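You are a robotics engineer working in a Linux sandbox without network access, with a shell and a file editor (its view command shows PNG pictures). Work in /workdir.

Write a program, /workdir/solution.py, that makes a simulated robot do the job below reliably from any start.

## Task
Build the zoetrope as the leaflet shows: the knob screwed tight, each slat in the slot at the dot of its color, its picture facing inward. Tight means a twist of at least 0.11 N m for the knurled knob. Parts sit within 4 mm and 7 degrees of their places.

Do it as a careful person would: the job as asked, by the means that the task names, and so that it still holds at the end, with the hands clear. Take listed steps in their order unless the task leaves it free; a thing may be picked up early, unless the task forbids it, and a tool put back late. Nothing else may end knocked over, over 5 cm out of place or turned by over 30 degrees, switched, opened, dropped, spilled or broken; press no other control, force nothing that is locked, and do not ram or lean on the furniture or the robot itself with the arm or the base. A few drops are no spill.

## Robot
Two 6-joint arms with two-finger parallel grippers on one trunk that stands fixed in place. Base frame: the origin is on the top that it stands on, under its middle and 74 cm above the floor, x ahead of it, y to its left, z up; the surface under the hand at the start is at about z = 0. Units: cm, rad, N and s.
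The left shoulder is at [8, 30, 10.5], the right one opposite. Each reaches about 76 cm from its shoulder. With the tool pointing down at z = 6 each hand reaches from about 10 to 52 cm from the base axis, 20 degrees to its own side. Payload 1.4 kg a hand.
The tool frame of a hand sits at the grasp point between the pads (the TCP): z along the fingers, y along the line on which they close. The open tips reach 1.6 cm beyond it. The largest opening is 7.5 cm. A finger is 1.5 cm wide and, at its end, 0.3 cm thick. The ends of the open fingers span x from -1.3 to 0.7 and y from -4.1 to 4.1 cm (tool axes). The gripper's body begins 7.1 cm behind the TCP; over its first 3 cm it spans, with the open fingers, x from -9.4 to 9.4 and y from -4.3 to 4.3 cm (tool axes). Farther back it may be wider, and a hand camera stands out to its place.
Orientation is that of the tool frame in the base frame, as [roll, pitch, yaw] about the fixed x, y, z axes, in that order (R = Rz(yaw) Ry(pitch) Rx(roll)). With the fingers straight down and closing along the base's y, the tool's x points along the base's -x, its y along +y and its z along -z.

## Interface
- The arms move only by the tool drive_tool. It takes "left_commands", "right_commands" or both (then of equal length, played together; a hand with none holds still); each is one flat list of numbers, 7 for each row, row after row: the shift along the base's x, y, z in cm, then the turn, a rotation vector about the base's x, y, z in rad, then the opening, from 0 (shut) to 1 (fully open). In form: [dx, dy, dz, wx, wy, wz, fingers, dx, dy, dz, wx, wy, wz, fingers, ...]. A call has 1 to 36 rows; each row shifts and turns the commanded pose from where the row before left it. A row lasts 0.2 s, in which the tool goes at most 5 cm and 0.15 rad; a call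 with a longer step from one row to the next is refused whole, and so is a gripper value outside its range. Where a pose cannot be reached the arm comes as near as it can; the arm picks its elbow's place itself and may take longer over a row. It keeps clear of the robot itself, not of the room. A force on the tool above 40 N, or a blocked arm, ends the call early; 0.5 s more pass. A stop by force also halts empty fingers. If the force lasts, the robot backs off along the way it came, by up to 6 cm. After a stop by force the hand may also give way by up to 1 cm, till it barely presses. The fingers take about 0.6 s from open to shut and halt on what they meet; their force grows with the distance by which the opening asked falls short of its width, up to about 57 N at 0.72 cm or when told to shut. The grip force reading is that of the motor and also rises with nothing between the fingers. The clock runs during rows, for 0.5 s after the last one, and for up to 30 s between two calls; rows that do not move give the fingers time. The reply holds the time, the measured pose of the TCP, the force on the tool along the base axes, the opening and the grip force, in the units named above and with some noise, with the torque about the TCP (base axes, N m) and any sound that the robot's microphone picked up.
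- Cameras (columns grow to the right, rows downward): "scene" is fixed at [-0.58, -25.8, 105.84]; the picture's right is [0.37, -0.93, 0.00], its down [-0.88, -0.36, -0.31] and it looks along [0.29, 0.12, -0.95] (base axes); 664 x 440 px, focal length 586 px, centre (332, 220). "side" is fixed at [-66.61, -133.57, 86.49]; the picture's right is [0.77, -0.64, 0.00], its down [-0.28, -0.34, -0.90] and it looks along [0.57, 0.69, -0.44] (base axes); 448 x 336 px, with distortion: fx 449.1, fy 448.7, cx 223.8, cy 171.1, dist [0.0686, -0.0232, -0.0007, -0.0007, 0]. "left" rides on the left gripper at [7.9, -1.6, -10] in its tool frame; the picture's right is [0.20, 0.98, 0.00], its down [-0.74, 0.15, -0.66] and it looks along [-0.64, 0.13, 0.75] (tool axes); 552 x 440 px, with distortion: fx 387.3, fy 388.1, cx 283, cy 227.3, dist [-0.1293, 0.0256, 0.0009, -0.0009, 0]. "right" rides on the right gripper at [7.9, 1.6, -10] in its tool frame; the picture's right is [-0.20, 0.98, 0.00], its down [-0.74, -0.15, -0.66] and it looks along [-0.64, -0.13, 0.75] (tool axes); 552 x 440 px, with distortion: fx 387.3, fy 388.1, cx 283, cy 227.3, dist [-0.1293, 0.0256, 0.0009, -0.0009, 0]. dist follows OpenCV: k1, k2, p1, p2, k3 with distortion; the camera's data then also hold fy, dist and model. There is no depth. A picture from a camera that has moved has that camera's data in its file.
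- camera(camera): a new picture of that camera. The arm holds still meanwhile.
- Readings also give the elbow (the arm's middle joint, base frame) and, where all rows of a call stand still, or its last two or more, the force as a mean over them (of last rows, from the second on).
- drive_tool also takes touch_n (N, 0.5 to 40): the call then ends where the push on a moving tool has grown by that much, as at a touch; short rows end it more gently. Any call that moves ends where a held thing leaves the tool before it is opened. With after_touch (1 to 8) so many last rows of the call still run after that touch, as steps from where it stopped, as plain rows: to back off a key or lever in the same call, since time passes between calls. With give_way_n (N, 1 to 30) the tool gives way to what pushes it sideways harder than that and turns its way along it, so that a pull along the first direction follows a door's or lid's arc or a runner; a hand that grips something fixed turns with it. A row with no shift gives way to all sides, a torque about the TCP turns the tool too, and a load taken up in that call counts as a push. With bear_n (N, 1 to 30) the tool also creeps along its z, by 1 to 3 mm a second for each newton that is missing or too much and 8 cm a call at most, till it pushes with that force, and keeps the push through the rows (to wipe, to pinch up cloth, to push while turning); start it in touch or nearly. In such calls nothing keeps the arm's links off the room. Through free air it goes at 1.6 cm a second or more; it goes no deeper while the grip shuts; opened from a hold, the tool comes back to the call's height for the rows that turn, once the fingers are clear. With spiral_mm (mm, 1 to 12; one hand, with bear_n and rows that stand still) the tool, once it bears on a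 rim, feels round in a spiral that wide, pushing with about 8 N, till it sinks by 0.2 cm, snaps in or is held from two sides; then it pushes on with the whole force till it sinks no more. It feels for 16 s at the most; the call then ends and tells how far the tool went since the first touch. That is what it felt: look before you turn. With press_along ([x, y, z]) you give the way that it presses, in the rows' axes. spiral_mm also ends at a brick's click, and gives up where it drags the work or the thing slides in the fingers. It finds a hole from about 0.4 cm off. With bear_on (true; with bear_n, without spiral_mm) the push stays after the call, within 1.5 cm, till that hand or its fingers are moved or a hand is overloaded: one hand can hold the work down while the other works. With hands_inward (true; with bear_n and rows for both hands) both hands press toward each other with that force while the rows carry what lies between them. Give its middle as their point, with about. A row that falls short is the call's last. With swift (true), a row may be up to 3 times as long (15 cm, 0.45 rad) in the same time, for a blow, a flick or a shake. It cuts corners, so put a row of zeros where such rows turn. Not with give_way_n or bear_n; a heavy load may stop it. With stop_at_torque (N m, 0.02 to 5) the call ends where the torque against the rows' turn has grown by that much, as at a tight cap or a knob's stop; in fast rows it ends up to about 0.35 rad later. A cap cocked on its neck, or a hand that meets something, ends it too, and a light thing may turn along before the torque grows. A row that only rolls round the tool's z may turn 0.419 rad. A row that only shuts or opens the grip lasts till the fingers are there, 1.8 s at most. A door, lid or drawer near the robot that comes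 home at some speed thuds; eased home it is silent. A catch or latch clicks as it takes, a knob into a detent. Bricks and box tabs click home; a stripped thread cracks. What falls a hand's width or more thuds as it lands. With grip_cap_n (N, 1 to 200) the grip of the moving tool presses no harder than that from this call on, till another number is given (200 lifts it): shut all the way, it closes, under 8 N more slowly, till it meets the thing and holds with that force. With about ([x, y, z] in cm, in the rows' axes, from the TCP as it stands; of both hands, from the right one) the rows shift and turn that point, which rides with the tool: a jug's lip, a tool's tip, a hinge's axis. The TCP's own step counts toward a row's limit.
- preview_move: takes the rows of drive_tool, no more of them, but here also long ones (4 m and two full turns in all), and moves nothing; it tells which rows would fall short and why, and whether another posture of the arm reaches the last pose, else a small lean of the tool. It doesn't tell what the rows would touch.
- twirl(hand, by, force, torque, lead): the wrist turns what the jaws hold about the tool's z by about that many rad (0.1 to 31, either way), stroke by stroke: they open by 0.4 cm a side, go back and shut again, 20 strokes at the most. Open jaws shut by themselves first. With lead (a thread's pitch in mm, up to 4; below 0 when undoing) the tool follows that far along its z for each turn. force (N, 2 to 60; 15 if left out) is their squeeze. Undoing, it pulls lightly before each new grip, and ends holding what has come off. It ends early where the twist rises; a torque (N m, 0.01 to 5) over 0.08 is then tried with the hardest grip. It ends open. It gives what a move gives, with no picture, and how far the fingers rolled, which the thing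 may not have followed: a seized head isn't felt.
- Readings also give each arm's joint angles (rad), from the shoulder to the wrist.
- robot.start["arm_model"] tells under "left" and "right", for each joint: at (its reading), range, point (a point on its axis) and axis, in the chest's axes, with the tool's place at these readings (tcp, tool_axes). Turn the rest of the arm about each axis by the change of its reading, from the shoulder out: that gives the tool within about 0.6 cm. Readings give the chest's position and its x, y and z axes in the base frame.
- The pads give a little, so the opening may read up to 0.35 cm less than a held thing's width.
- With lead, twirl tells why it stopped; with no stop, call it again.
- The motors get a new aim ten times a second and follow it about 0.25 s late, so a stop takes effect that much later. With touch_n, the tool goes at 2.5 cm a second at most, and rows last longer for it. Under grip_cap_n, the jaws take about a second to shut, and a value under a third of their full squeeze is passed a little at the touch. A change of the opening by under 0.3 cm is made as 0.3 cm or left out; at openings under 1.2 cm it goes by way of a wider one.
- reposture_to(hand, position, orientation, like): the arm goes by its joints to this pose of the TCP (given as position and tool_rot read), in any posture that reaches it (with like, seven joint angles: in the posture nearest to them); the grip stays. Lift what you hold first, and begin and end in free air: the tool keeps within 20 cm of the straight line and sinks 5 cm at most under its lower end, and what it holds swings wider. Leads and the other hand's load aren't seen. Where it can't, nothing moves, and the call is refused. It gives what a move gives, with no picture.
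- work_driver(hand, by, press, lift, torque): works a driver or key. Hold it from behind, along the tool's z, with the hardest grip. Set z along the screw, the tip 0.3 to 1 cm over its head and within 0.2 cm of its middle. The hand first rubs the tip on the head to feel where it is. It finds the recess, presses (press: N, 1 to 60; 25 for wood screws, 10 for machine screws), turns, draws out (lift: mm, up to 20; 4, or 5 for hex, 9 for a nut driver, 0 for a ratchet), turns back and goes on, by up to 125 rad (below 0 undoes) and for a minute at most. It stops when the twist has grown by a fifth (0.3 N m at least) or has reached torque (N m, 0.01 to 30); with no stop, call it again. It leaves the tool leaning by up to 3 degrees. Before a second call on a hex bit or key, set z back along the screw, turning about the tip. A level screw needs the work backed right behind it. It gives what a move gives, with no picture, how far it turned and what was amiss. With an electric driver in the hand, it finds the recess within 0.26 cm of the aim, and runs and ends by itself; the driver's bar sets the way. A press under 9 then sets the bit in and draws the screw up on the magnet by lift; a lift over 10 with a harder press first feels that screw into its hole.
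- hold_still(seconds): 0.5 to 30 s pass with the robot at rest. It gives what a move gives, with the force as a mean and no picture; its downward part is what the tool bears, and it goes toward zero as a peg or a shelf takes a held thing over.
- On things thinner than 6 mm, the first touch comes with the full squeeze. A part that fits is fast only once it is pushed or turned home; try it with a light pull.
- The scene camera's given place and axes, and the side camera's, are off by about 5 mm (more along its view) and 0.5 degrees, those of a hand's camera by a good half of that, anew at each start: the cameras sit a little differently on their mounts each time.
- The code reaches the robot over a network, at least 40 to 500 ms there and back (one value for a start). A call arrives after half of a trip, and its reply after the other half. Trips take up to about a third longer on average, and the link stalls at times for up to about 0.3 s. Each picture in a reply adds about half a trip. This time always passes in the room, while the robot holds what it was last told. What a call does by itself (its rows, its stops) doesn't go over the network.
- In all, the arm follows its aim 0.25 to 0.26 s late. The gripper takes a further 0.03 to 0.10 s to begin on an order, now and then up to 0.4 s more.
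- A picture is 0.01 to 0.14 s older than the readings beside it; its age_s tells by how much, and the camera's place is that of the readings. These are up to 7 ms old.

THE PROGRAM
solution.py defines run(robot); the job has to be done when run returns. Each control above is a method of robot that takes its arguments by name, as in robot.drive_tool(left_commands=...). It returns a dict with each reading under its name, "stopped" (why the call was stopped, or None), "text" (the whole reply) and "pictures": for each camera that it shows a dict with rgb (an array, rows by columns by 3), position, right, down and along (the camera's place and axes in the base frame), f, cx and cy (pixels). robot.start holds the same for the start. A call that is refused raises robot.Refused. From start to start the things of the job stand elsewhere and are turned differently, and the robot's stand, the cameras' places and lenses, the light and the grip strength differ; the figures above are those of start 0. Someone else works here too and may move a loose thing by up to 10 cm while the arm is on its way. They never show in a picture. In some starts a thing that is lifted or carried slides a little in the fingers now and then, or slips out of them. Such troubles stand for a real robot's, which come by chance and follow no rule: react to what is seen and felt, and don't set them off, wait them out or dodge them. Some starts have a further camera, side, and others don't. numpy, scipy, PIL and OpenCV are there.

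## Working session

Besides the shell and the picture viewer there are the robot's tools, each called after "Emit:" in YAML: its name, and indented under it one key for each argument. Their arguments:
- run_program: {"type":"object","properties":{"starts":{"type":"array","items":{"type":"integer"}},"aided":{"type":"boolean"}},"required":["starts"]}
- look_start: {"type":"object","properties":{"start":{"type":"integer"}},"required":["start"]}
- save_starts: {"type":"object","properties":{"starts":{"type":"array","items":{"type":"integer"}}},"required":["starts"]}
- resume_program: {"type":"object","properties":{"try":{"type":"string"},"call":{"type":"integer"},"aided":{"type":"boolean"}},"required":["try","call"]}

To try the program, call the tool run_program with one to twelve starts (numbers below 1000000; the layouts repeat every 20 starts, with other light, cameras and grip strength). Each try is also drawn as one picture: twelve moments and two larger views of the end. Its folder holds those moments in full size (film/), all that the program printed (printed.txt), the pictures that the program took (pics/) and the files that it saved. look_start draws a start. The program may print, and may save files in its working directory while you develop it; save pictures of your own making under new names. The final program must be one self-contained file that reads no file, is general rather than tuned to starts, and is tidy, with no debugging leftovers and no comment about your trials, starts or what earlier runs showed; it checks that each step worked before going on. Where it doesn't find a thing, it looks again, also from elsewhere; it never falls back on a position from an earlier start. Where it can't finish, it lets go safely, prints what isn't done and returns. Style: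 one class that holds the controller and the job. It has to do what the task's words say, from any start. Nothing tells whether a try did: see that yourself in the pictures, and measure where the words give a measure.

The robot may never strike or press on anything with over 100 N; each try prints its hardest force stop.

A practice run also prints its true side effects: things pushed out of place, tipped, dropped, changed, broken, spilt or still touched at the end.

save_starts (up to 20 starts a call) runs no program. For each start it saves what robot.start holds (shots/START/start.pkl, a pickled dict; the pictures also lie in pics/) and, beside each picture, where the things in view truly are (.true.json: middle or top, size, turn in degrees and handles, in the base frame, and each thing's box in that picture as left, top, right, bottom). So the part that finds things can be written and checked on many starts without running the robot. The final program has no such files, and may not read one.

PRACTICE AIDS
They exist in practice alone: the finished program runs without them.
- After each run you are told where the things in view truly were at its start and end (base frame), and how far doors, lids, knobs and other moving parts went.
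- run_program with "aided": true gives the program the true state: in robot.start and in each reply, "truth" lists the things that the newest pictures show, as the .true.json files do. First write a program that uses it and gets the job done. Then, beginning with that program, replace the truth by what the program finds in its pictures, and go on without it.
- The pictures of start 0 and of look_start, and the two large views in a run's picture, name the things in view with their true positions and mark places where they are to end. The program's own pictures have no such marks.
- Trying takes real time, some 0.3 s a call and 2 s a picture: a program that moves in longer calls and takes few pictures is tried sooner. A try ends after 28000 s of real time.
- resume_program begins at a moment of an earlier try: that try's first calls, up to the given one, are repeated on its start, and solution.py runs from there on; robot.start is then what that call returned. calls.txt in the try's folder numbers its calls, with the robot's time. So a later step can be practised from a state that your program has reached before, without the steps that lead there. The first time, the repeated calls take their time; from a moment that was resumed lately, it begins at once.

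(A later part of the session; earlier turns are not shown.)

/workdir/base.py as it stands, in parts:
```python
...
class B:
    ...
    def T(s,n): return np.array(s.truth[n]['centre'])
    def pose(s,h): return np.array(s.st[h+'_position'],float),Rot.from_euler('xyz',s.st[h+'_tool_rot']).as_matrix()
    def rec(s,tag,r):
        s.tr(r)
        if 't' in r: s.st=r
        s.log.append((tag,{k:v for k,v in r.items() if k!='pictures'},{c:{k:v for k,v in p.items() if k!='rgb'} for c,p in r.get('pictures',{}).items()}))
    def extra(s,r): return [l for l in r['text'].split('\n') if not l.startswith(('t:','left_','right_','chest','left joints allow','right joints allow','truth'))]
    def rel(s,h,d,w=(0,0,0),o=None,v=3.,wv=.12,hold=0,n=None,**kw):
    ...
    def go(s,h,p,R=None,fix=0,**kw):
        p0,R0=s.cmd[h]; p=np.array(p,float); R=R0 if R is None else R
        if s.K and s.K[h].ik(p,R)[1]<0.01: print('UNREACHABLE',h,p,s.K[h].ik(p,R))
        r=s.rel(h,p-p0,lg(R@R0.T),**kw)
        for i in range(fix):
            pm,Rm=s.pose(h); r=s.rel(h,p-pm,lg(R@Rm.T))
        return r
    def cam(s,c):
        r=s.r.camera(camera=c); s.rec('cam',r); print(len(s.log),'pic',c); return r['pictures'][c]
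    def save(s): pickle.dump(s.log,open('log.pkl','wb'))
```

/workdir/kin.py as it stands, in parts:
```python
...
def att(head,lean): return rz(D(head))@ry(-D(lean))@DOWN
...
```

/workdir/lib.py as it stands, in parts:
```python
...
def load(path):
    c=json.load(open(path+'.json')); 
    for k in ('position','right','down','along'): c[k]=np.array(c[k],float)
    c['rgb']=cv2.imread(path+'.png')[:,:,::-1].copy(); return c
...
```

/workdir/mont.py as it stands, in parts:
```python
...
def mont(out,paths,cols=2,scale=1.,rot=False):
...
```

View /workdir/v/a.png

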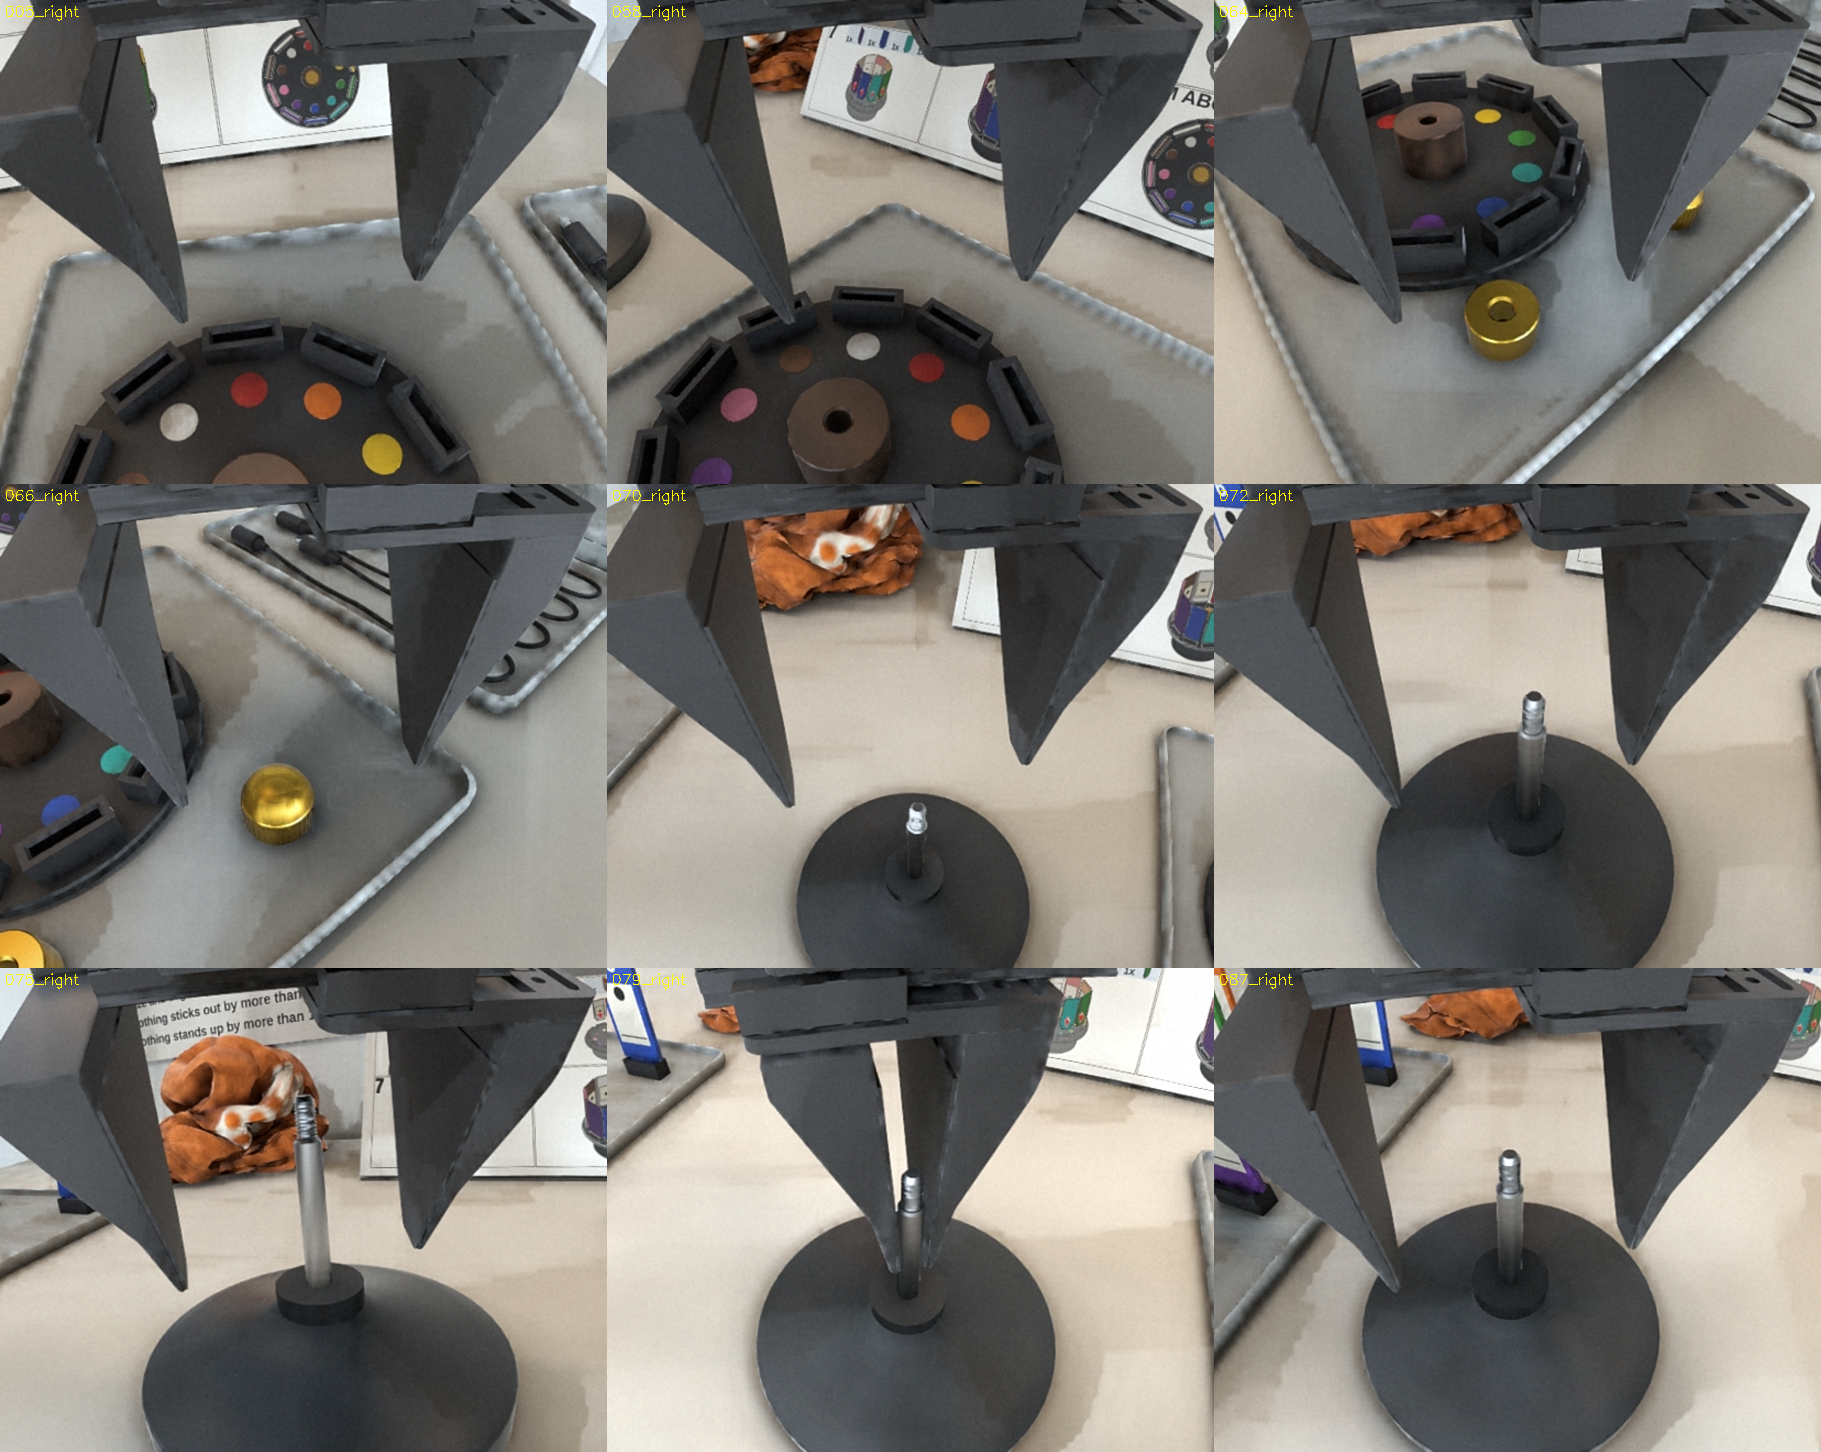

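View /workdir/v/b.png

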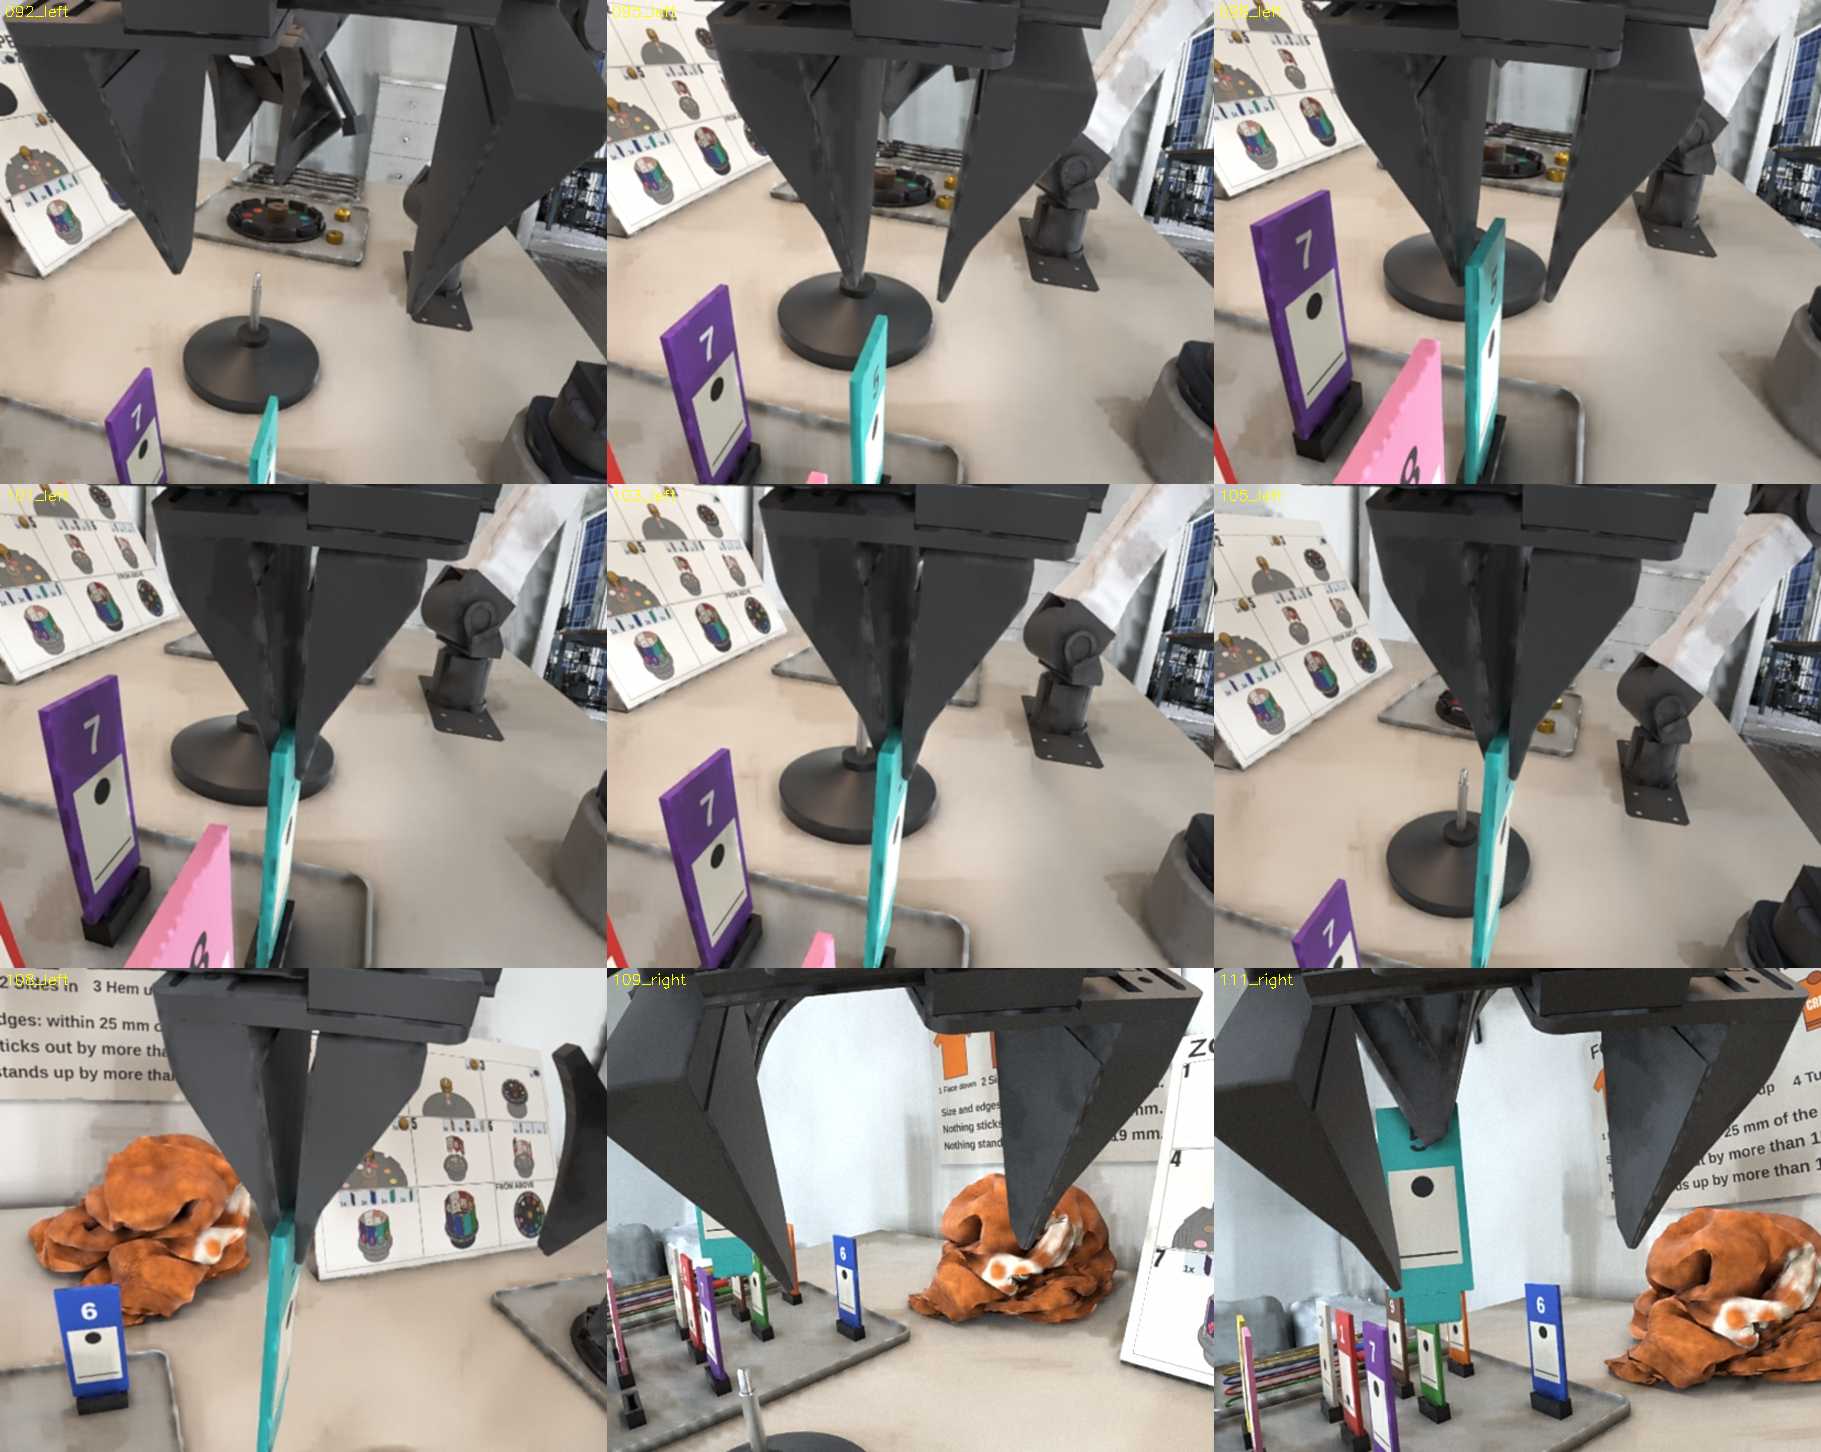

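```bash
cd /workdir; cat kin.py base.py > solution.py; cat >> solution.py <<'EOF'
def run(robot):
    b=B(robot); R='right'; L='left'; F='zoetrope foot'
    def call(n,**kw):
        r=getattr(robot,n)(**kw); b.rec(n,r); b.cmd[R]=b.pose(R); print(len(b.log),n,b.pose(R)[0],r[R+'_wrist_force'],r[R+'_torque'],r[R+'_opening'],b.extra(r)); return r
    def show(n): t=b.truth[n]; print('   ',n,t['centre'],t['yaw'],t['tilt'],t['foot_top_z'])
    def pick(n,z,head,o=.7):
        p=b.T(n); b.go(R,[p[0],p[1],12],att(head,0),o=o); b.cam(R); p=b.T(n)
        b.go(R,[p[0],p[1],z+3],fix=1); b.cam(R); p=b.T(n)
        b.go(R,[p[0],p[1],z],fix=1); b.cam(R); show(n)
        b.rel(R,[0,0,0],o=0,hold=3); b.cam(R); show(n)
        b.rel(R,[0,0,3],v=1); b.cam(R); show(n)
    def align(n,bottom,head):
        p=b.pose(R)[0]; b.go(R,[p[0],p[1],14])
        f=b.T(F); b.go(R,[f[0],f[1],14],att(head,0)); 
        for i in range(3):
            b.cam(R); show(n); show(F)
            e=b.T(F)-b.T(n); e[2]=bottom-b.truth[n]['foot_top_z'][0]; b.rel(R,e)
        b.cam(R); show(n)
    b.go(L,[36,28,20],att(0,20))
    f=b.T(F); b.go(R,[f[0],f[1],13],att(30,0)); b.cam(R); f=b.T(F)
    b.go(R,[f[0],f[1],6],att(30,0),fix=1); b.cam(R)
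    b.rel(R,[0,0,0],o=0,hold=3); b.rel(R,[0,0,1.2],v=.5); b.rel(R,[24-f[0],-10-f[1],0],v=1.5); b.rel(R,[0,0,-1.2],v=.5); b.rel(R,[0,0,0],o=.7,hold=3); b.cam(R); b.rel(R,[0,0,7]); b.cam(R)
    n='brass bearing'; pick(n,2.3,0); align(n,9.6,30)
    for i in range(7):
        r=b.rel(R,[0,0,-1],v=.25,touch_n=6); b.cam(R); show(n)
        if r['stopped']: break
    b.rel(R,[0,0,0],o=.6,hold=3); b.cam(R); show(n)
    b.rel(R,[0,0,8]); b.cam(R); show(n)
    n='slotted disc'; pick(n,3.0,0); align(n,9.6,30)
    for i in range(7):
        r=b.rel(R,[0,0,-1],v=.25,touch_n=6); b.cam(R); show(n)
        if r['stopped']: break
    b.rel(R,[0,0,0],o=.7,hold=3); b.cam(R); show(n)
    b.rel(R,[0,0,6]); b.cam(R); show(n)
    n='knurled knob'; pick(n,2.3,0); align(n,9.6,30)
    for i in range(3):
        r=b.rel(R,[0,0,-.5],v=.25,touch_n=5); b.cam(R); show(n)
        if r['stopped']: break
    call('twirl',hand=R,by=20,force=15,torque=.16,lead=1.); b.cam(R); show(n); show('slotted disc'); show(F)
    b.rel(R,[0,0,4],o=.7); b.cam(R); show(n)
    b.save()
EOF
```

```text
(no output)
```

Emit:
run_program:
  starts: [0]
  aided: true

```text
start 0: the program ran to its end; ended at 171 s after 119 calls; force stops 0; side effects: none; picture: runs/004_start0/film.png
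truly, at the start (base frame, cm): zoetrope foot middle [26.3, -18.4, 4.6], turned -7.0 degrees; brass bearing middle [20.0, -38.1, 1.1], turned 88.0 degrees; slotted disc middle [33.3, -43.6, 1.9], turned -92.0 degrees; red slat middle [26.4, 14.5, 5.4], turned -90.0 degrees; orange slat middle [39.6, 21.5, 5.4], turned -90.0 degrees; yellow slat middle [19.8, 21.5, 5.4], turned -90.0 degrees; green slat middle [33.0, 14.5, 5.4], turned -90.0 degrees; teal slat middle [19.8, 7.5, 5.4], turned -90.0 degrees; blue slat middle [39.6, 7.5, 5.4], turned -90.0 degrees; purple slat middle [26.4, 7.5, 5.4], turned -90.0 degrees; pink slat middle [19.8, 14.5, 5.4], turned -90.0 degrees; brown slat middle [33.0, 21.5, 5.4], turned -90.0 degrees; white slat middle [26.4, 21.5, 5.4], turned -90.0 degrees; knurled knob middle [19.6, -48.1, 1.5], turned 88.0 degrees; green audio plug middle [39.1, 33.4, 1.1], turned 90.0 degrees; green audio plug middle [34.1, 31.0, 1.1], turned 90.0 degrees
truly, at the end (base frame, cm): zoetrope foot middle [24.4, -9.0, 4.6], turned -7.0 degrees; brass bearing middle [24.4, -9.0, 4.2], turned 118.0 degrees; slotted disc middle [24.4, -9.0, 6.4], turned -62.0 degrees; red slat middle [26.4, 14.5, 5.4], turned -90.0 degrees; orange slat middle [39.6, 21.5, 5.4], turned -90.0 degrees; yellow slat middle [19.8, 21.5, 5.4], turned -90.0 degrees; green slat middle [33.0, 14.5, 5.4], turned -90.0 degrees; teal slat middle [19.8, 7.5, 5.4], turned -90.0 degrees; blue slat middle [39.6, 7.5, 5.4], turned -90.0 degrees; purple slat middle [26.4, 7.5, 5.4], turned -90.0 degrees; pink slat middle [19.8, 14.5, 5.4], turned -90.0 degrees; brown slat middle [33.0, 21.5, 5.4], turned -90.0 degrees; white slat middle [26.4, 21.5, 5.4], turned -90.0 degrees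; knurled knob middle [24.4, -9.0, 9.4], turned 31.0 degrees; green audio plug middle [34.1, 31.0, 1.1], turned 90.0 degrees; green audio plug middle [39.1, 33.4, 1.1], turned 90.0 degrees
r t 81.3 p [ 19.57 -47.99   5.17] e [ 0.27 -0.11 -0.06] [-0.7 -0.   0.3] F [-0.6, 0.7, -2.1] [-0.04, 0.01, -0.03] o 2.5 56.8 []
100 pic right
    knurled knob [19.6, -48.6, 4.4] 87.0 1 [3.3, 5.5]
101 r t 82.6 p [ 19.78 -48.11  14.02] e [ 0.21 -0.12  0.02] [-0.7 -0.1  0.1] F [-0.4, 1.3, -1.9] [-0.05, 0.0, 0.0] o 2.5 57.1 []
102 r t 85.9 p [24.61 -8.91 13.9 ] e [ 0.21  0.09 -0.1 ] [-0.5 -0.4  0.5] F [-1.5, -2.8, -2.2] [-0.01, -0.01, 0.03] o 2.5 57.2 []
103 pic right
    knurled knob [24.5, -8.2, 13.1] 119.0 2 [12.0, 14.2]
    zoetrope foot [24.4, -9.0, 4.6] -7.0 0 [0.0, 9.2]
104 r t 86.8 p [24.4  -9.71 11.42] e [ 0.1   0.09 -0.18] [-0.6 -0.1  0.2] F [0.8, 0.7, -0.1] [-0.03, 0.0, 0.0] o 2.5 57.1 []
105 pic right
    knurled knob [24.3, -9.0, 10.6] 119.0 1 [9.5, 11.7]
    zoetrope foot [24.4, -9.0, 4.6] -7.0 0 [0.0, 9.2]
106 r t 87.7 p [24.54 -9.79 11.53] e [ 0.14  0.01 -0.17] [-0.6 -0.2  0.2] F [-0.5, 0.3, -1.6] [0.0, 0.03, 0.0] o 2.5 57.2 []
107 pic right
    knurled knob [24.4, -9.0, 10.7] 119.0 1 [9.6, 11.8]
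    zoetrope foot [24.4, -9.0, 4.6] -7.0 0 [0.0, 9.2]
108 r t 88.6 p [24.54 -9.79 11.54] e [ 0.14  0.01 -0.16] [-0.6 -0.2  0.2] F [0.1, 0.3, -0.8] [0.03, 0.05, 0.01] o 2.5 57.6 []
109 pic right
    knurled knob [24.4, -9.0, 10.7] 119.0 1 [9.6, 11.8]
110 r t 89.7 p [24.43 -9.84 11.12] e [ 0.03 -0.04 -0.08] [-0.8 -0.1  0.2] F [0.1, 1.1, -0.9] [0.02, 0.03, -0.02] o 2.5 57.2 []
111 pic right
    knurled knob [24.4, -9.1, 10.3] 119.0 1 [9.2, 11.4]
112 r t 90.8 p [24.51 -9.75 10.69] e [ 0.11  0.05 -0.01] [-0.3 -0.2  0.2] F [0.0, 0.9, 1.1] [0.04, 0.0, -0.05] o 2.5 57.4 []
113 pic right
    knurled knob [24.4, -9.0, 9.8] 119.0 1 [8.8, 10.9]
114 r t 92.1 p [24.42 -9.7  10.51] e [0.02 0.1  0.31] [-0.1  0.1  0.3] F [-0.3, 0.1, -0.6] [0.09, 0.12, 0.02] o 2.5 56.7 ["stopped in row 2 (right hand): the force on the tool changed by as much as was asked; the commanded pose now lies on the row's line, as far along as the tool got"]
115 pic right
    knurled knob [24.4, -9.0, 9.7] 118.0 0 [8.6, 10.7]
116 twirl [24.75 -9.83 10.2 ] [0.7, 0.8, 0.6] [-0.01, -0.02, 0.01] 7.5 ['fingers rolled: 13.963', 'strokes: 5']
117 pic right
    knurled knob [24.4, -9.0, 9.4] 31.0 0 [8.4, 10.5]
    slotted disc [24.4, -9.0, 6.4] -62.0 0 [4.9, 7.9]
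    zoetrope foot [24.4, -9.0, 4.6] -7.0 0 [0.0, 9.2]
118 r t 171.1 p [24.76 -9.91 14.36] e [ 0.01 -0.08  0.16] [0. 0. 0.] F [-1.4, -1.3, -1.0] [-0.01, 0.01, 0.01] o 5.3 0.0 []
119 pic right
    knurled knob [24.4, -9.0, 9.4] 31.0 0 [8.4, 10.5]
```

```bash
cd /workdir; d=$(ls -d runs/* | tail -1); grep -v ' pic ' $d/printed.txt | cut -c1-330 | sed -n '10,200p'
```

```text
13 r t 14.4 p [ 23.99 -10.08  13.09] e [-0.03 -0.05  0.01] [-0.1  0.1  0.3] F [-1.1, -1.3, -0.5] [0.0, -0.03, -0.03] o 5.26 0.1 []
15 r t 17.1 p [ 19.85 -38.09  11.92] e [-0.15  0.01 -0.08] [-0.1  0.  -0.1] F [-0.9, 0.8, -0.1] [-0.02, 0.03, -0.04] o 5.26 0.1 []
17 r t 18.4 p [ 19.91 -38.13   5.31] e [-0.09 -0.03  0.01] [-0.2 -0.   0.1] F [0.5, 0.4, 1.4] [-0.01, 0.0, 0.05] o 5.26 0.0 []
18 r t 19.2 p [ 19.98 -38.14   5.18] e [-0.11 -0.07 -0.11] [-0.3  0.1  0.3] F [-0.5, -0.5, -0.7] [-0.05, 0.02, 0.04] o 5.26 0.1 []
20 r t 20.1 p [ 20.06 -38.1    2.29] e [ 0.06  0.   -0.01] [-0.4 -0.   0.3] F [-0.5, -0.4, 0.4] [-0.02, -0.01, -0.01] o 5.26 0.2 []
21 r t 20.8 p [ 20.08 -38.11   2.22] e [ 0.14 -0.01 -0.09] [-0.3 -0.2  0.1] F [-1.4, 0.6, 0.4] [0.02, 0.03, -0.01] o 5.26 0.1 []
    brass bearing [20.0, -38.1, 1.1] 88.0 0 [0.4, 1.8]
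23 r t 22.7 p [ 20.13 -38.08   2.21] e [ 0.19  0.02 -0.1 ] [-0.   0.1  0.1] F [0.4, 0.6, 1.2] [0.0, -0.02, 0.03] o 2.48 56.9 []
    brass bearing [20.0, -38.4, 1.1] 87.0 0 [0.4, 1.8]
25 r t 24.0 p [ 20.02 -38.15   5.12] e [ 0.08 -0.05 -0.19] [0.  0.2 0. ] F [0.1, -0.4, -2.5] [-0.02, 0.01, 0.0] o 2.48 57.3 []
    brass bearing [19.8, -38.6, 4.0] 87.0 0 [3.3, 4.7]
27 r t 25.3 p [ 20.   -38.06  13.8 ] e [-0.02  0.09 -0.2 ] [-0. -0. -0.] F [-0.5, -0.9, -1.4] [0.03, 0.0, 0.0] o 2.48 57.2 []
28 r t 28.1 p [24.63 -8.91 13.88] e [ 0.23  0.09 -0.12] [ 0.1 -0.1 -0. ] F [-1.6, -1.5, -1.3] [-0.01, -0.04, 0.0] o 2.48 56.9 []
    brass bearing [24.3, -8.3, 12.6] 118.0 1 [11.9, 13.3]
    zoetrope foot [24.4, -9.0, 4.6] -7.0 0 [0.0, 9.2]
30 r t 29.0 p [24.56 -9.68 11.66] e [ 0.06  0.02 -0.04] [-0.1  0.1 -0. ] F [0.1, 1.9, 0.0] [-0.01, 0.03, -0.01] o 2.48 57.6 []
    brass bearing [24.1, -9.1, 10.4] 118.0 0 [9.7, 11.1]
    zoetrope foot [24.4, -9.0, 4.6] -7.0 0 [0.0, 9.2]
32 r t 29.9 p [24.88 -9.64 11.65] e [ 0.08 -0.04  0.05] [-0.1  0.1 -0. ] F [-1.6, -0.7, -0.8] [-0.03, 0.04, -0.02] o 2.48 57.1 []
    brass bearing [24.5, -9.1, 10.4] 118.0 0 [9.7, 11.1]
    zoetrope foot [24.4, -9.0, 4.6] -7.0 0 [0.0, 9.2]
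34 r t 30.8 p [24.8  -9.54 11.56] e [ 0.1  -0.04  0.06] [-0.  -0.   0.2] F [0.2, -0.3, -1.0] [0.03, 0.05, 0.02] o 2.48 57.3 []
    brass bearing [24.5, -9.1, 10.4] 118.0 0 [9.6, 11.1]
36 r t 32.3 p [24.78 -9.57 10.57] e [ 0.08 -0.07  0.07] [-0.  -0.   0.1] F [0.0, -0.6, 0.1] [-0.01, -0.03, 0.01] o 2.48 56.9 []
    brass bearing [24.5, -9.1, 9.4] 118.0 0 [8.7, 10.1]
38 r t 33.8 p [24.76 -9.5   9.65] e [0.06 0.   0.15] [0.1 0.2 0.1] F [0.2, -0.1, -0.3] [0.02, 0.04, 0.02] o 2.48 56.7 []
    brass bearing [24.4, -9.0, 8.4] 118.0 0 [7.7, 9.1]
40 r t 35.3 p [24.72 -9.49  8.58] e [0.02 0.01 0.08] [0.1 0.2 0.1] F [-0.7, -0.7, -0.8] [-0.03, 0.0, 0.03] o 2.48 56.8 []
    brass bearing [24.4, -9.0, 7.4] 118.0 0 [6.7, 8.1]
42 r t 36.8 p [24.72 -9.53  7.58] e [ 0.02 -0.03  0.08] [ 0.1  0.2 -0. ] F [0.4, 1.3, 0.7] [0.0, 0.02, 0.01] o 2.48 57.6 []
    brass bearing [24.4, -9.0, 6.4] 118.0 0 [5.7, 7.1]
44 r t 38.2 p [24.69 -9.51  6.54] e [-0.01 -0.01  0.04] [0.1 0.2 0.1] F [1.7, 0.4, -0.4] [0.03, 0.03, 0.05] o 2.48 56.8 []
    brass bearing [24.4, -9.0, 5.3] 118.0 0 [4.6, 6.0]
46 r t 39.7 p [24.69 -9.5   5.52] e [-0.01  0.    0.02] [0.1 0.2 0.1] F [0.2, 0.3, -0.3] [-0.01, 0.01, 0.0] o 2.48 56.9 []
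    brass bearing [24.4, -9.0, 4.3] 118.0 0 [3.6, 5.0]
48 r t 41.0 p [24.69 -9.48  5.43] e [-0.01  0.02  0.93] [0.2 0.3 0.1] F [-0.4, 0.0, -0.5] [0.01, 0.02, -0.01] o 2.48 56.9 ["stopped in row 3 (right hand): the force on the tool changed by as much as was asked; the commanded pose now lies on the row's line, as far along as the tool got"]
    brass bearing [24.4, -9.0, 4.2] 118.0 0 [3.5, 4.9]
50 r t 42.6 p [24.79 -9.54  5.47] e [ 0.1  -0.06  0.04] [ 0.   0.  -0.1] F [-1.1, -0.7, -0.3] [-0.02, 0.02, 0.0] o 4.49 0.0 []
    brass bearing [24.4, -9.0, 4.2] 118.0 0 [3.5, 4.9]
52 r t 43.9 p [24.82 -9.63 13.24] e [ 0.13 -0.15 -0.19] [-0.1  0.1  0.1] F [-0.5, 0.6, -1.1] [0.05, -0.02, -0.05] o 4.49 0.1 []
    brass bearing [24.4, -9.0, 4.2] 118.0 0 [3.5, 4.9]
54 r t 47.0 p [ 33.34 -43.69  12.07] e [ 0.04 -0.09  0.07] [-0.3 -0.3  0. ] F [-2.5, 0.4, -0.9] [0.0, 0.04, -0.02] o 5.28 0.2 []
56 r t 48.1 p [ 33.43 -43.65   6.12] e [ 0.13 -0.05  0.12] [-0.4 -0.3  0.1] F [-0.7, 0.1, 1.9] [0.01, 0.01, -0.01] o 5.28 0.1 []
57 r t 48.9 p [ 33.33 -43.63   5.96] e [ 0.16 -0.08  0.08] [-0.4 -0.3  0.1] F [0.1, -0.3, 0.7] [-0.01, 0.04, 0.0] o 5.28 0.0 []
59 r t 49.8 p [ 33.44 -43.65   3.04] e [ 0.14 -0.05  0.04] [-0.5 -0.3  0.2] F [-0.1, 0.1, -0.7] [0.01, 0.02, 0.0] o 5.28 0.1 []
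60 r t 50.6 p [ 33.28 -43.59   2.92] e [ 0.12 -0.04 -0.04] [-0.2 -0.4 -0.1] F [-2.2, 0.6, -0.6] [-0.06, -0.03, -0.01] o 5.28 0.1 []
    slotted disc [33.3, -43.6, 1.9] -92.0 0 [0.4, 3.4]
62 r t 52.3 p [ 33.28 -43.57   2.94] e [ 0.12 -0.02 -0.02] [-0.4 -0.4 -0.1] F [0.0, -0.4, 1.3] [0.08, 0.03, 0.04] o 3.31 56.8 []
    slotted disc [33.3, -43.8, 1.9] -92.0 0 [0.4, 3.4]
64 r t 53.6 p [ 33.3  -43.6    5.73] e [ 0.14 -0.05 -0.23] [-0.4 -0.4 -0.1] F [-0.6, 0.4, -1.4] [0.0, -0.02, -0.04] o 3.31 56.9 []
    slotted disc [33.3, -43.8, 4.6] -92.0 0 [3.1, 6.1]
66 r t 54.9 p [ 33.52 -43.75  13.92] e [ 0.22 -0.15 -0.08] [-0.5 -0.5 -0.2] F [-0.8, 1.8, -2.2] [0.03, -0.04, -0.02] o 3.31 57.4 []
67 r t 57.9 p [24.65 -9.   13.99] e [ 0.25  0.   -0.01] [ 0.  -0.7  0.1] F [-1.3, -1.8, -3.0] [0.03, 0.01, 0.02] o 3.31 56.8 []
    slotted disc [24.4, -8.3, 12.8] -62.0 1 [11.1, 14.6]
    zoetrope foot [24.4, -9.0, 4.6] -7.0 0 [0.0, 9.2]
69 r t 58.8 p [24.6  -9.68 12.52] e [0.2  0.02 0.02] [-0.1 -0.4 -0.2] F [1.5, 1.9, -0.3] [0.04, 0.0, 0.01] o 3.31 56.9 []
    slotted disc [24.3, -9.0, 11.3] -62.0 1 [9.6, 13.0]
    zoetrope foot [24.4, -9.0, 4.6] -7.0 0 [0.0, 9.2]
71 r t 59.6 p [24.59 -9.68 12.5 ] e [0.09 0.02 0.  ] [-0.2 -0.3 -0.2] F [0.5, 0.4, -0.9] [-0.01, 0.0, -0.04] o 3.31 57.0 []
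    slotted disc [24.3, -9.0, 11.3] -62.0 1 [9.6, 13.0]
    zoetrope foot [24.4, -9.0, 4.6] -7.0 0 [0.0, 9.2]
73 r t 60.5 p [24.65 -9.65 12.48] e [ 0.05  0.05 -0.02] [-0.1 -0.4 -0.3] F [-0.3, -0.2, -1.8] [0.0, 0.04, -0.03] o 3.31 56.8 []
    slotted disc [24.4, -9.0, 11.3] -62.0 1 [9.6, 13.0]
75 r t 62.0 p [24.7  -9.67 11.51] e [0.1  0.03 0.01] [-0.  -0.5 -0.2] F [0.0, 1.2, -0.3] [-0.03, 0.05, -0.05] o 3.31 56.8 []
    slotted disc [24.4, -9.0, 10.3] -62.0 1 [8.6, 12.1]
77 r t 63.5 p [24.67 -9.7  10.55] e [0.07 0.   0.05] [ 0.  -0.5 -0.1] F [0.1, 1.4, 0.9] [0.01, 0.04, 0.02] o 3.31 57.0 []
    slotted disc [24.4, -9.1, 9.4] -62.0 1 [7.7, 11.1]
79 r t 65.1 p [24.64 -9.67  9.49] e [ 0.04  0.03 -0.01] [ 0.  -0.2 -0.2] F [-1.0, 0.0, -0.4] [0.02, 0.03, -0.02] o 3.31 56.5 []
    slotted disc [24.4, -9.0, 8.3] -62.0 1 [6.7, 10.0]
81 r t 66.5 p [24.64 -9.63  8.5 ] e [0.04 0.07 0.  ] [ 0.1 -0.1 -0.2] F [-1.0, 0.6, -0.7] [0.0, 0.06, 0.0] o 3.31 57.2 []
    slotted disc [24.4, -9.0, 7.4] -62.0 1 [5.7, 9.0]
83 r t 68.5 p [24.6  -9.65  7.59] e [0.   0.05 0.09] [ 0.4  0.  -0.4] F [1.0, 2.0, 2.4] [-0.01, 0.0, -0.03] o 3.31 56.9 ["stopped in row 4 (right hand): the force on the tool changed by as much as was asked; the commanded pose now lies on the row's line, as far along as the tool got"]
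    slotted disc [24.4, -9.0, 6.4] -62.0 1 [4.8, 8.0]
85 r t 70.2 p [24.71 -9.68  7.59] e [ 0.11 -0.03  0.  ] [-0.2 -0.1  0.3] F [0.2, -0.8, -0.6] [0.02, -0.04, 0.02] o 5.23 0.0 []
    slotted disc [24.4, -9.0, 6.4] -62.0 0 [4.9, 7.9]
87 r t 71.3 p [24.65 -9.76 13.58] e [ 0.05 -0.11 -0.01] [-0.3  0.1  0.5] F [-0.2, -1.5, -0.9] [0.02, -0.04, -0.01] o 5.23 0.0 []
    slotted disc [24.4, -9.0, 6.4] -62.0 0 [4.9, 7.9]
89 r t 74.5 p [ 19.84 -48.22  11.91] e [ 0.24 -0.12 -0.09] [-0.9  0.1  0.3] F [-1.3, 0.5, -1.2] [-0.01, 0.03, 0.02] o 5.23 0.1 []
91 r t 75.8 p [ 19.86 -48.37   5.4 ] e [ 0.26 -0.27  0.1 ] [-1.  -0.   0.5] F [-0.9, -0.3, 0.8] [0.01, 0.0, -0.01] o 5.23 0.0 []
92 r t 76.6 p [ 19.6  -48.15   5.15] e [ 0.26 -0.32 -0.05] [-1.   0.1  0.5] F [1.1, -0.5, 0.4] [0.01, 0.03, 0.01] o 5.23 0.1 []
94 r t 77.5 p [ 19.9  -48.32   2.37] e [ 0.3  -0.22  0.07] [-1.1 -0.   0.6] F [0.4, -1.8, 1.0] [0.01, 0.05, 0.02] o 5.23 0.0 []
95 r t 78.3 p [ 19.63 -48.13   2.25] e [ 0.33 -0.25  0.02] [-1.2 -0.   0.6] F [0.2, -1.5, 0.6] [-0.03, -0.01, 0.02] o 5.23 0.0 []
    knurled knob [19.6, -48.1, 1.5] 88.0 0 [0.4, 2.5]
97 r t 80.0 p [ 19.54 -48.05   2.26] e [ 0.24 -0.17  0.03] [-0.6 -0.   0.2] F [0.7, -0.6, 0.4] [0.0, 0.05, 0.01] o 2.5 56.9 []
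    knurled knob [19.6, -48.6, 1.5] 88.0 0 [0.4, 2.5]
99 r t 81.3 p [ 19.57 -47.99   5.17] e [ 0.27 -0.11 -0.06] [-0.7 -0.   0.3] F [-0.6, 0.7, -2.1] [-0.04, 0.01, -0.03] o 2.5 56.8 []
    knurled knob [19.6, -48.6, 4.4] 87.0 1 [3.3, 5.5]
101 r t 82.6 p [ 19.78 -48.11  14.02] e [ 0.21 -0.12  0.02] [-0.7 -0.1  0.1] F [-0.4, 1.3, -1.9] [-0.05, 0.0, 0.0] o 2.5 57.1 []
102 r t 85.9 p [24.61 -8.91 13.9 ] e [ 0.21  0.09 -0.1 ] [-0.5 -0.4  0.5] F [-1.5, -2.8, -2.2] [-0.01, -0.01, 0.03] o 2.5 57.2 []
    knurled knob [24.5, -8.2, 13.1] 119.0 2 [12.0, 14.2]
    zoetrope foot [24.4, -9.0, 4.6] -7.0 0 [0.0, 9.2]
104 r t 86.8 p [24.4  -9.71 11.42] e [ 0.1   0.09 -0.18] [-0.6 -0.1  0.2] F [0.8, 0.7, -0.1] [-0.03, 0.0, 0.0] o 2.5 57.1 []
    knurled knob [24.3, -9.0, 10.6] 119.0 1 [9.5, 11.7]
    zoetrope foot [24.4, -9.0, 4.6] -7.0 0 [0.0, 9.2]
106 r t 87.7 p [24.54 -9.79 11.53] e [ 0.14  0.01 -0.17] [-0.6 -0.2  0.2] F [-0.5, 0.3, -1.6] [0.0, 0.03, 0.0] o 2.5 57.2 []
    knurled knob [24.4, -9.0, 10.7] 119.0 1 [9.6, 11.8]
    zoetrope foot [24.4, -9.0, 4.6] -7.0 0 [0.0, 9.2]
108 r t 88.6 p [24.54 -9.79 11.54] e [ 0.14  0.01 -0.16] [-0.6 -0.2  0.2] F [0.1, 0.3, -0.8] [0.03, 0.05, 0.01] o 2.5 57.6 []
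    knurled knob [24.4, -9.0, 10.7] 119.0 1 [9.6, 11.8]
110 r t 89.7 p [24.43 -9.84 11.12] e [ 0.03 -0.04 -0.08] [-0.8 -0.1  0.2] F [0.1, 1.1, -0.9] [0.02, 0.03, -0.02] o 2.5 57.2 []
    knurled knob [24.4, -9.1, 10.3] 119.0 1 [9.2, 11.4]
112 r t 90.8 p [24.51 -9.75 10.69] e [ 0.11  0.05 -0.01] [-0.3 -0.2  0.2] F [0.0, 0.9, 1.1] [0.04, 0.0, -0.05] o 2.5 57.4 []
    knurled knob [24.4, -9.0, 9.8] 119.0 1 [8.8, 10.9]
114 r t 92.1 p [24.42 -9.7  10.51] e [0.02 0.1  0.31] [-0.1  0.1  0.3] F [-0.3, 0.1, -0.6] [0.09, 0.12, 0.02] o 2.5 56.7 ["stopped in row 2 (right hand): the force on the tool changed by as much as was asked; the commanded pose now lies on the row's line, as far along as the tool got"]
    knurled knob [24.4, -9.0, 9.7] 118.0 0 [8.6, 10.7]
116 twirl [24.75 -9.83 10.2 ] [0.7, 0.8, 0.6] [-0.01, -0.02, 0.01] 7.5 ['fingers rolled: 13.963', 'strokes: 5']
    knurled knob [24.4, -9.0, 9.4] 31.0 0 [8.4, 10.5]
    slotted disc [24.4, -9.0, 6.4] -62.0 0 [4.9, 7.9]
    zoetrope foot [24.4, -9.0, 4.6] -7.0 0 [0.0, 9.2]
118 r t 171.1 p [24.76 -9.91 14.36] e [ 0.01 -0.08  0.16] [0. 0. 0.] F [-1.4, -1.3, -1.0] [-0.01, 0.01, 0.01] o 5.3 0.0 []
    knurled knob [24.4, -9.0, 9.4] 31.0 0 [8.4, 10.5]
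```

```bash
cd /workdir; python3 -c "
import pickle
log=pickle.load(open('runs/004_start0/log.pkl','rb'))
r=log[115][1]; print({k:v for k,v in r.items() if k not in('text','truth')}); print(r['text'][-400:])
"; cat > pic.py <<'EOF'
import glob,os,re
def pics(run):
    """call number -> picture path (no extension)"""
    d=glob.glob(f'runs/{run:03d}_*')[0]
    calls=[int(l.split()[0]) for l in open(d+'/calls.txt') if 'camera' in l]
    fs=sorted((f[:-4] for f in glob.glob(d+'/pics/*.png') if not os.path.basename(f).startswith('000_')),key=lambda f:int(os.path.basename(f).split('_')[0]))
    return dict(zip(calls[-len(fs):],fs))
EOF
python3 -c "
from pic import *; from mont import mont
P=pics(4); mont('v/a.png',[P[i]+'.png' for i in (24,35,39,63,74,88,98,109,117)],3,1.1,True)"
```

```text
{'stopped': None, 't': 170.0, 'left_position': [36.06, 28.14, 19.88], 'left_tool_rot': [-3.14, 0.347, 3.138], 'left_wrist_force': [0.3, -0.3, -0.9], 'left_mean force': [-0.04, 0.18, -0.04], 'left_torque': [0.02, 0.01, -0.04], 'left_opening': 7.5, 'left_gripper_force': 0.1, 'left_joint angles': [0.065, -0.005, 0.0, 1.531, 1.269, 1.59, 0.058], 'left_elbow': [7.9, 29.92, 36.9], 'right_position': [24.75, -9.83, 10.2], 'right_tool_rot': [-3.136, 0.003, 2.278], 'right_wrist_force': [0.7, 0.8, 0.6], 'right_mean force': [0.58, 0.9, -0.21], 'right_torque': [-0.01, -0.02, 0.01], 'right_opening': 7.5, 'right_gripper_force': 0.2, 'right_joint angles': [0.663, 0.016, 0.0, 1.901, 1.23, 1.574, 1.527], 'right_elbow': [7.92, -28.5, 36.91], 'chest position': [-0.01, 0.0, 10.5], 'chest axes': [[1.0, 0.0, 0.0], [0.0, 1.0, 0.0], [0.0, 0.0, 1.0]], 'fingers rolled': 13.963, 'strokes': 5}
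, 0.003, 2.278]
right_wrist_force: [0.7, 0.8, 0.6]
right_mean force: [0.58, 0.9, -0.21]
right_torque: [-0.01, -0.02, 0.01]
right_opening: 7.5
right_gripper_force: 0.2
right_joint angles: [0.663, 0.016, 0.0, 1.901, 1.23, 1.574, 1.527]
right_elbow: [7.92, -28.5, 36.91]
chest position: [-0.01, 0.0, 10.5]
chest axes: [[1.0, 0.0, 0.0], [0.0, 1.0, 0.0], [0.0, 0.0, 1.0]]
fingers rolled: 13.963
strokes: 5
```

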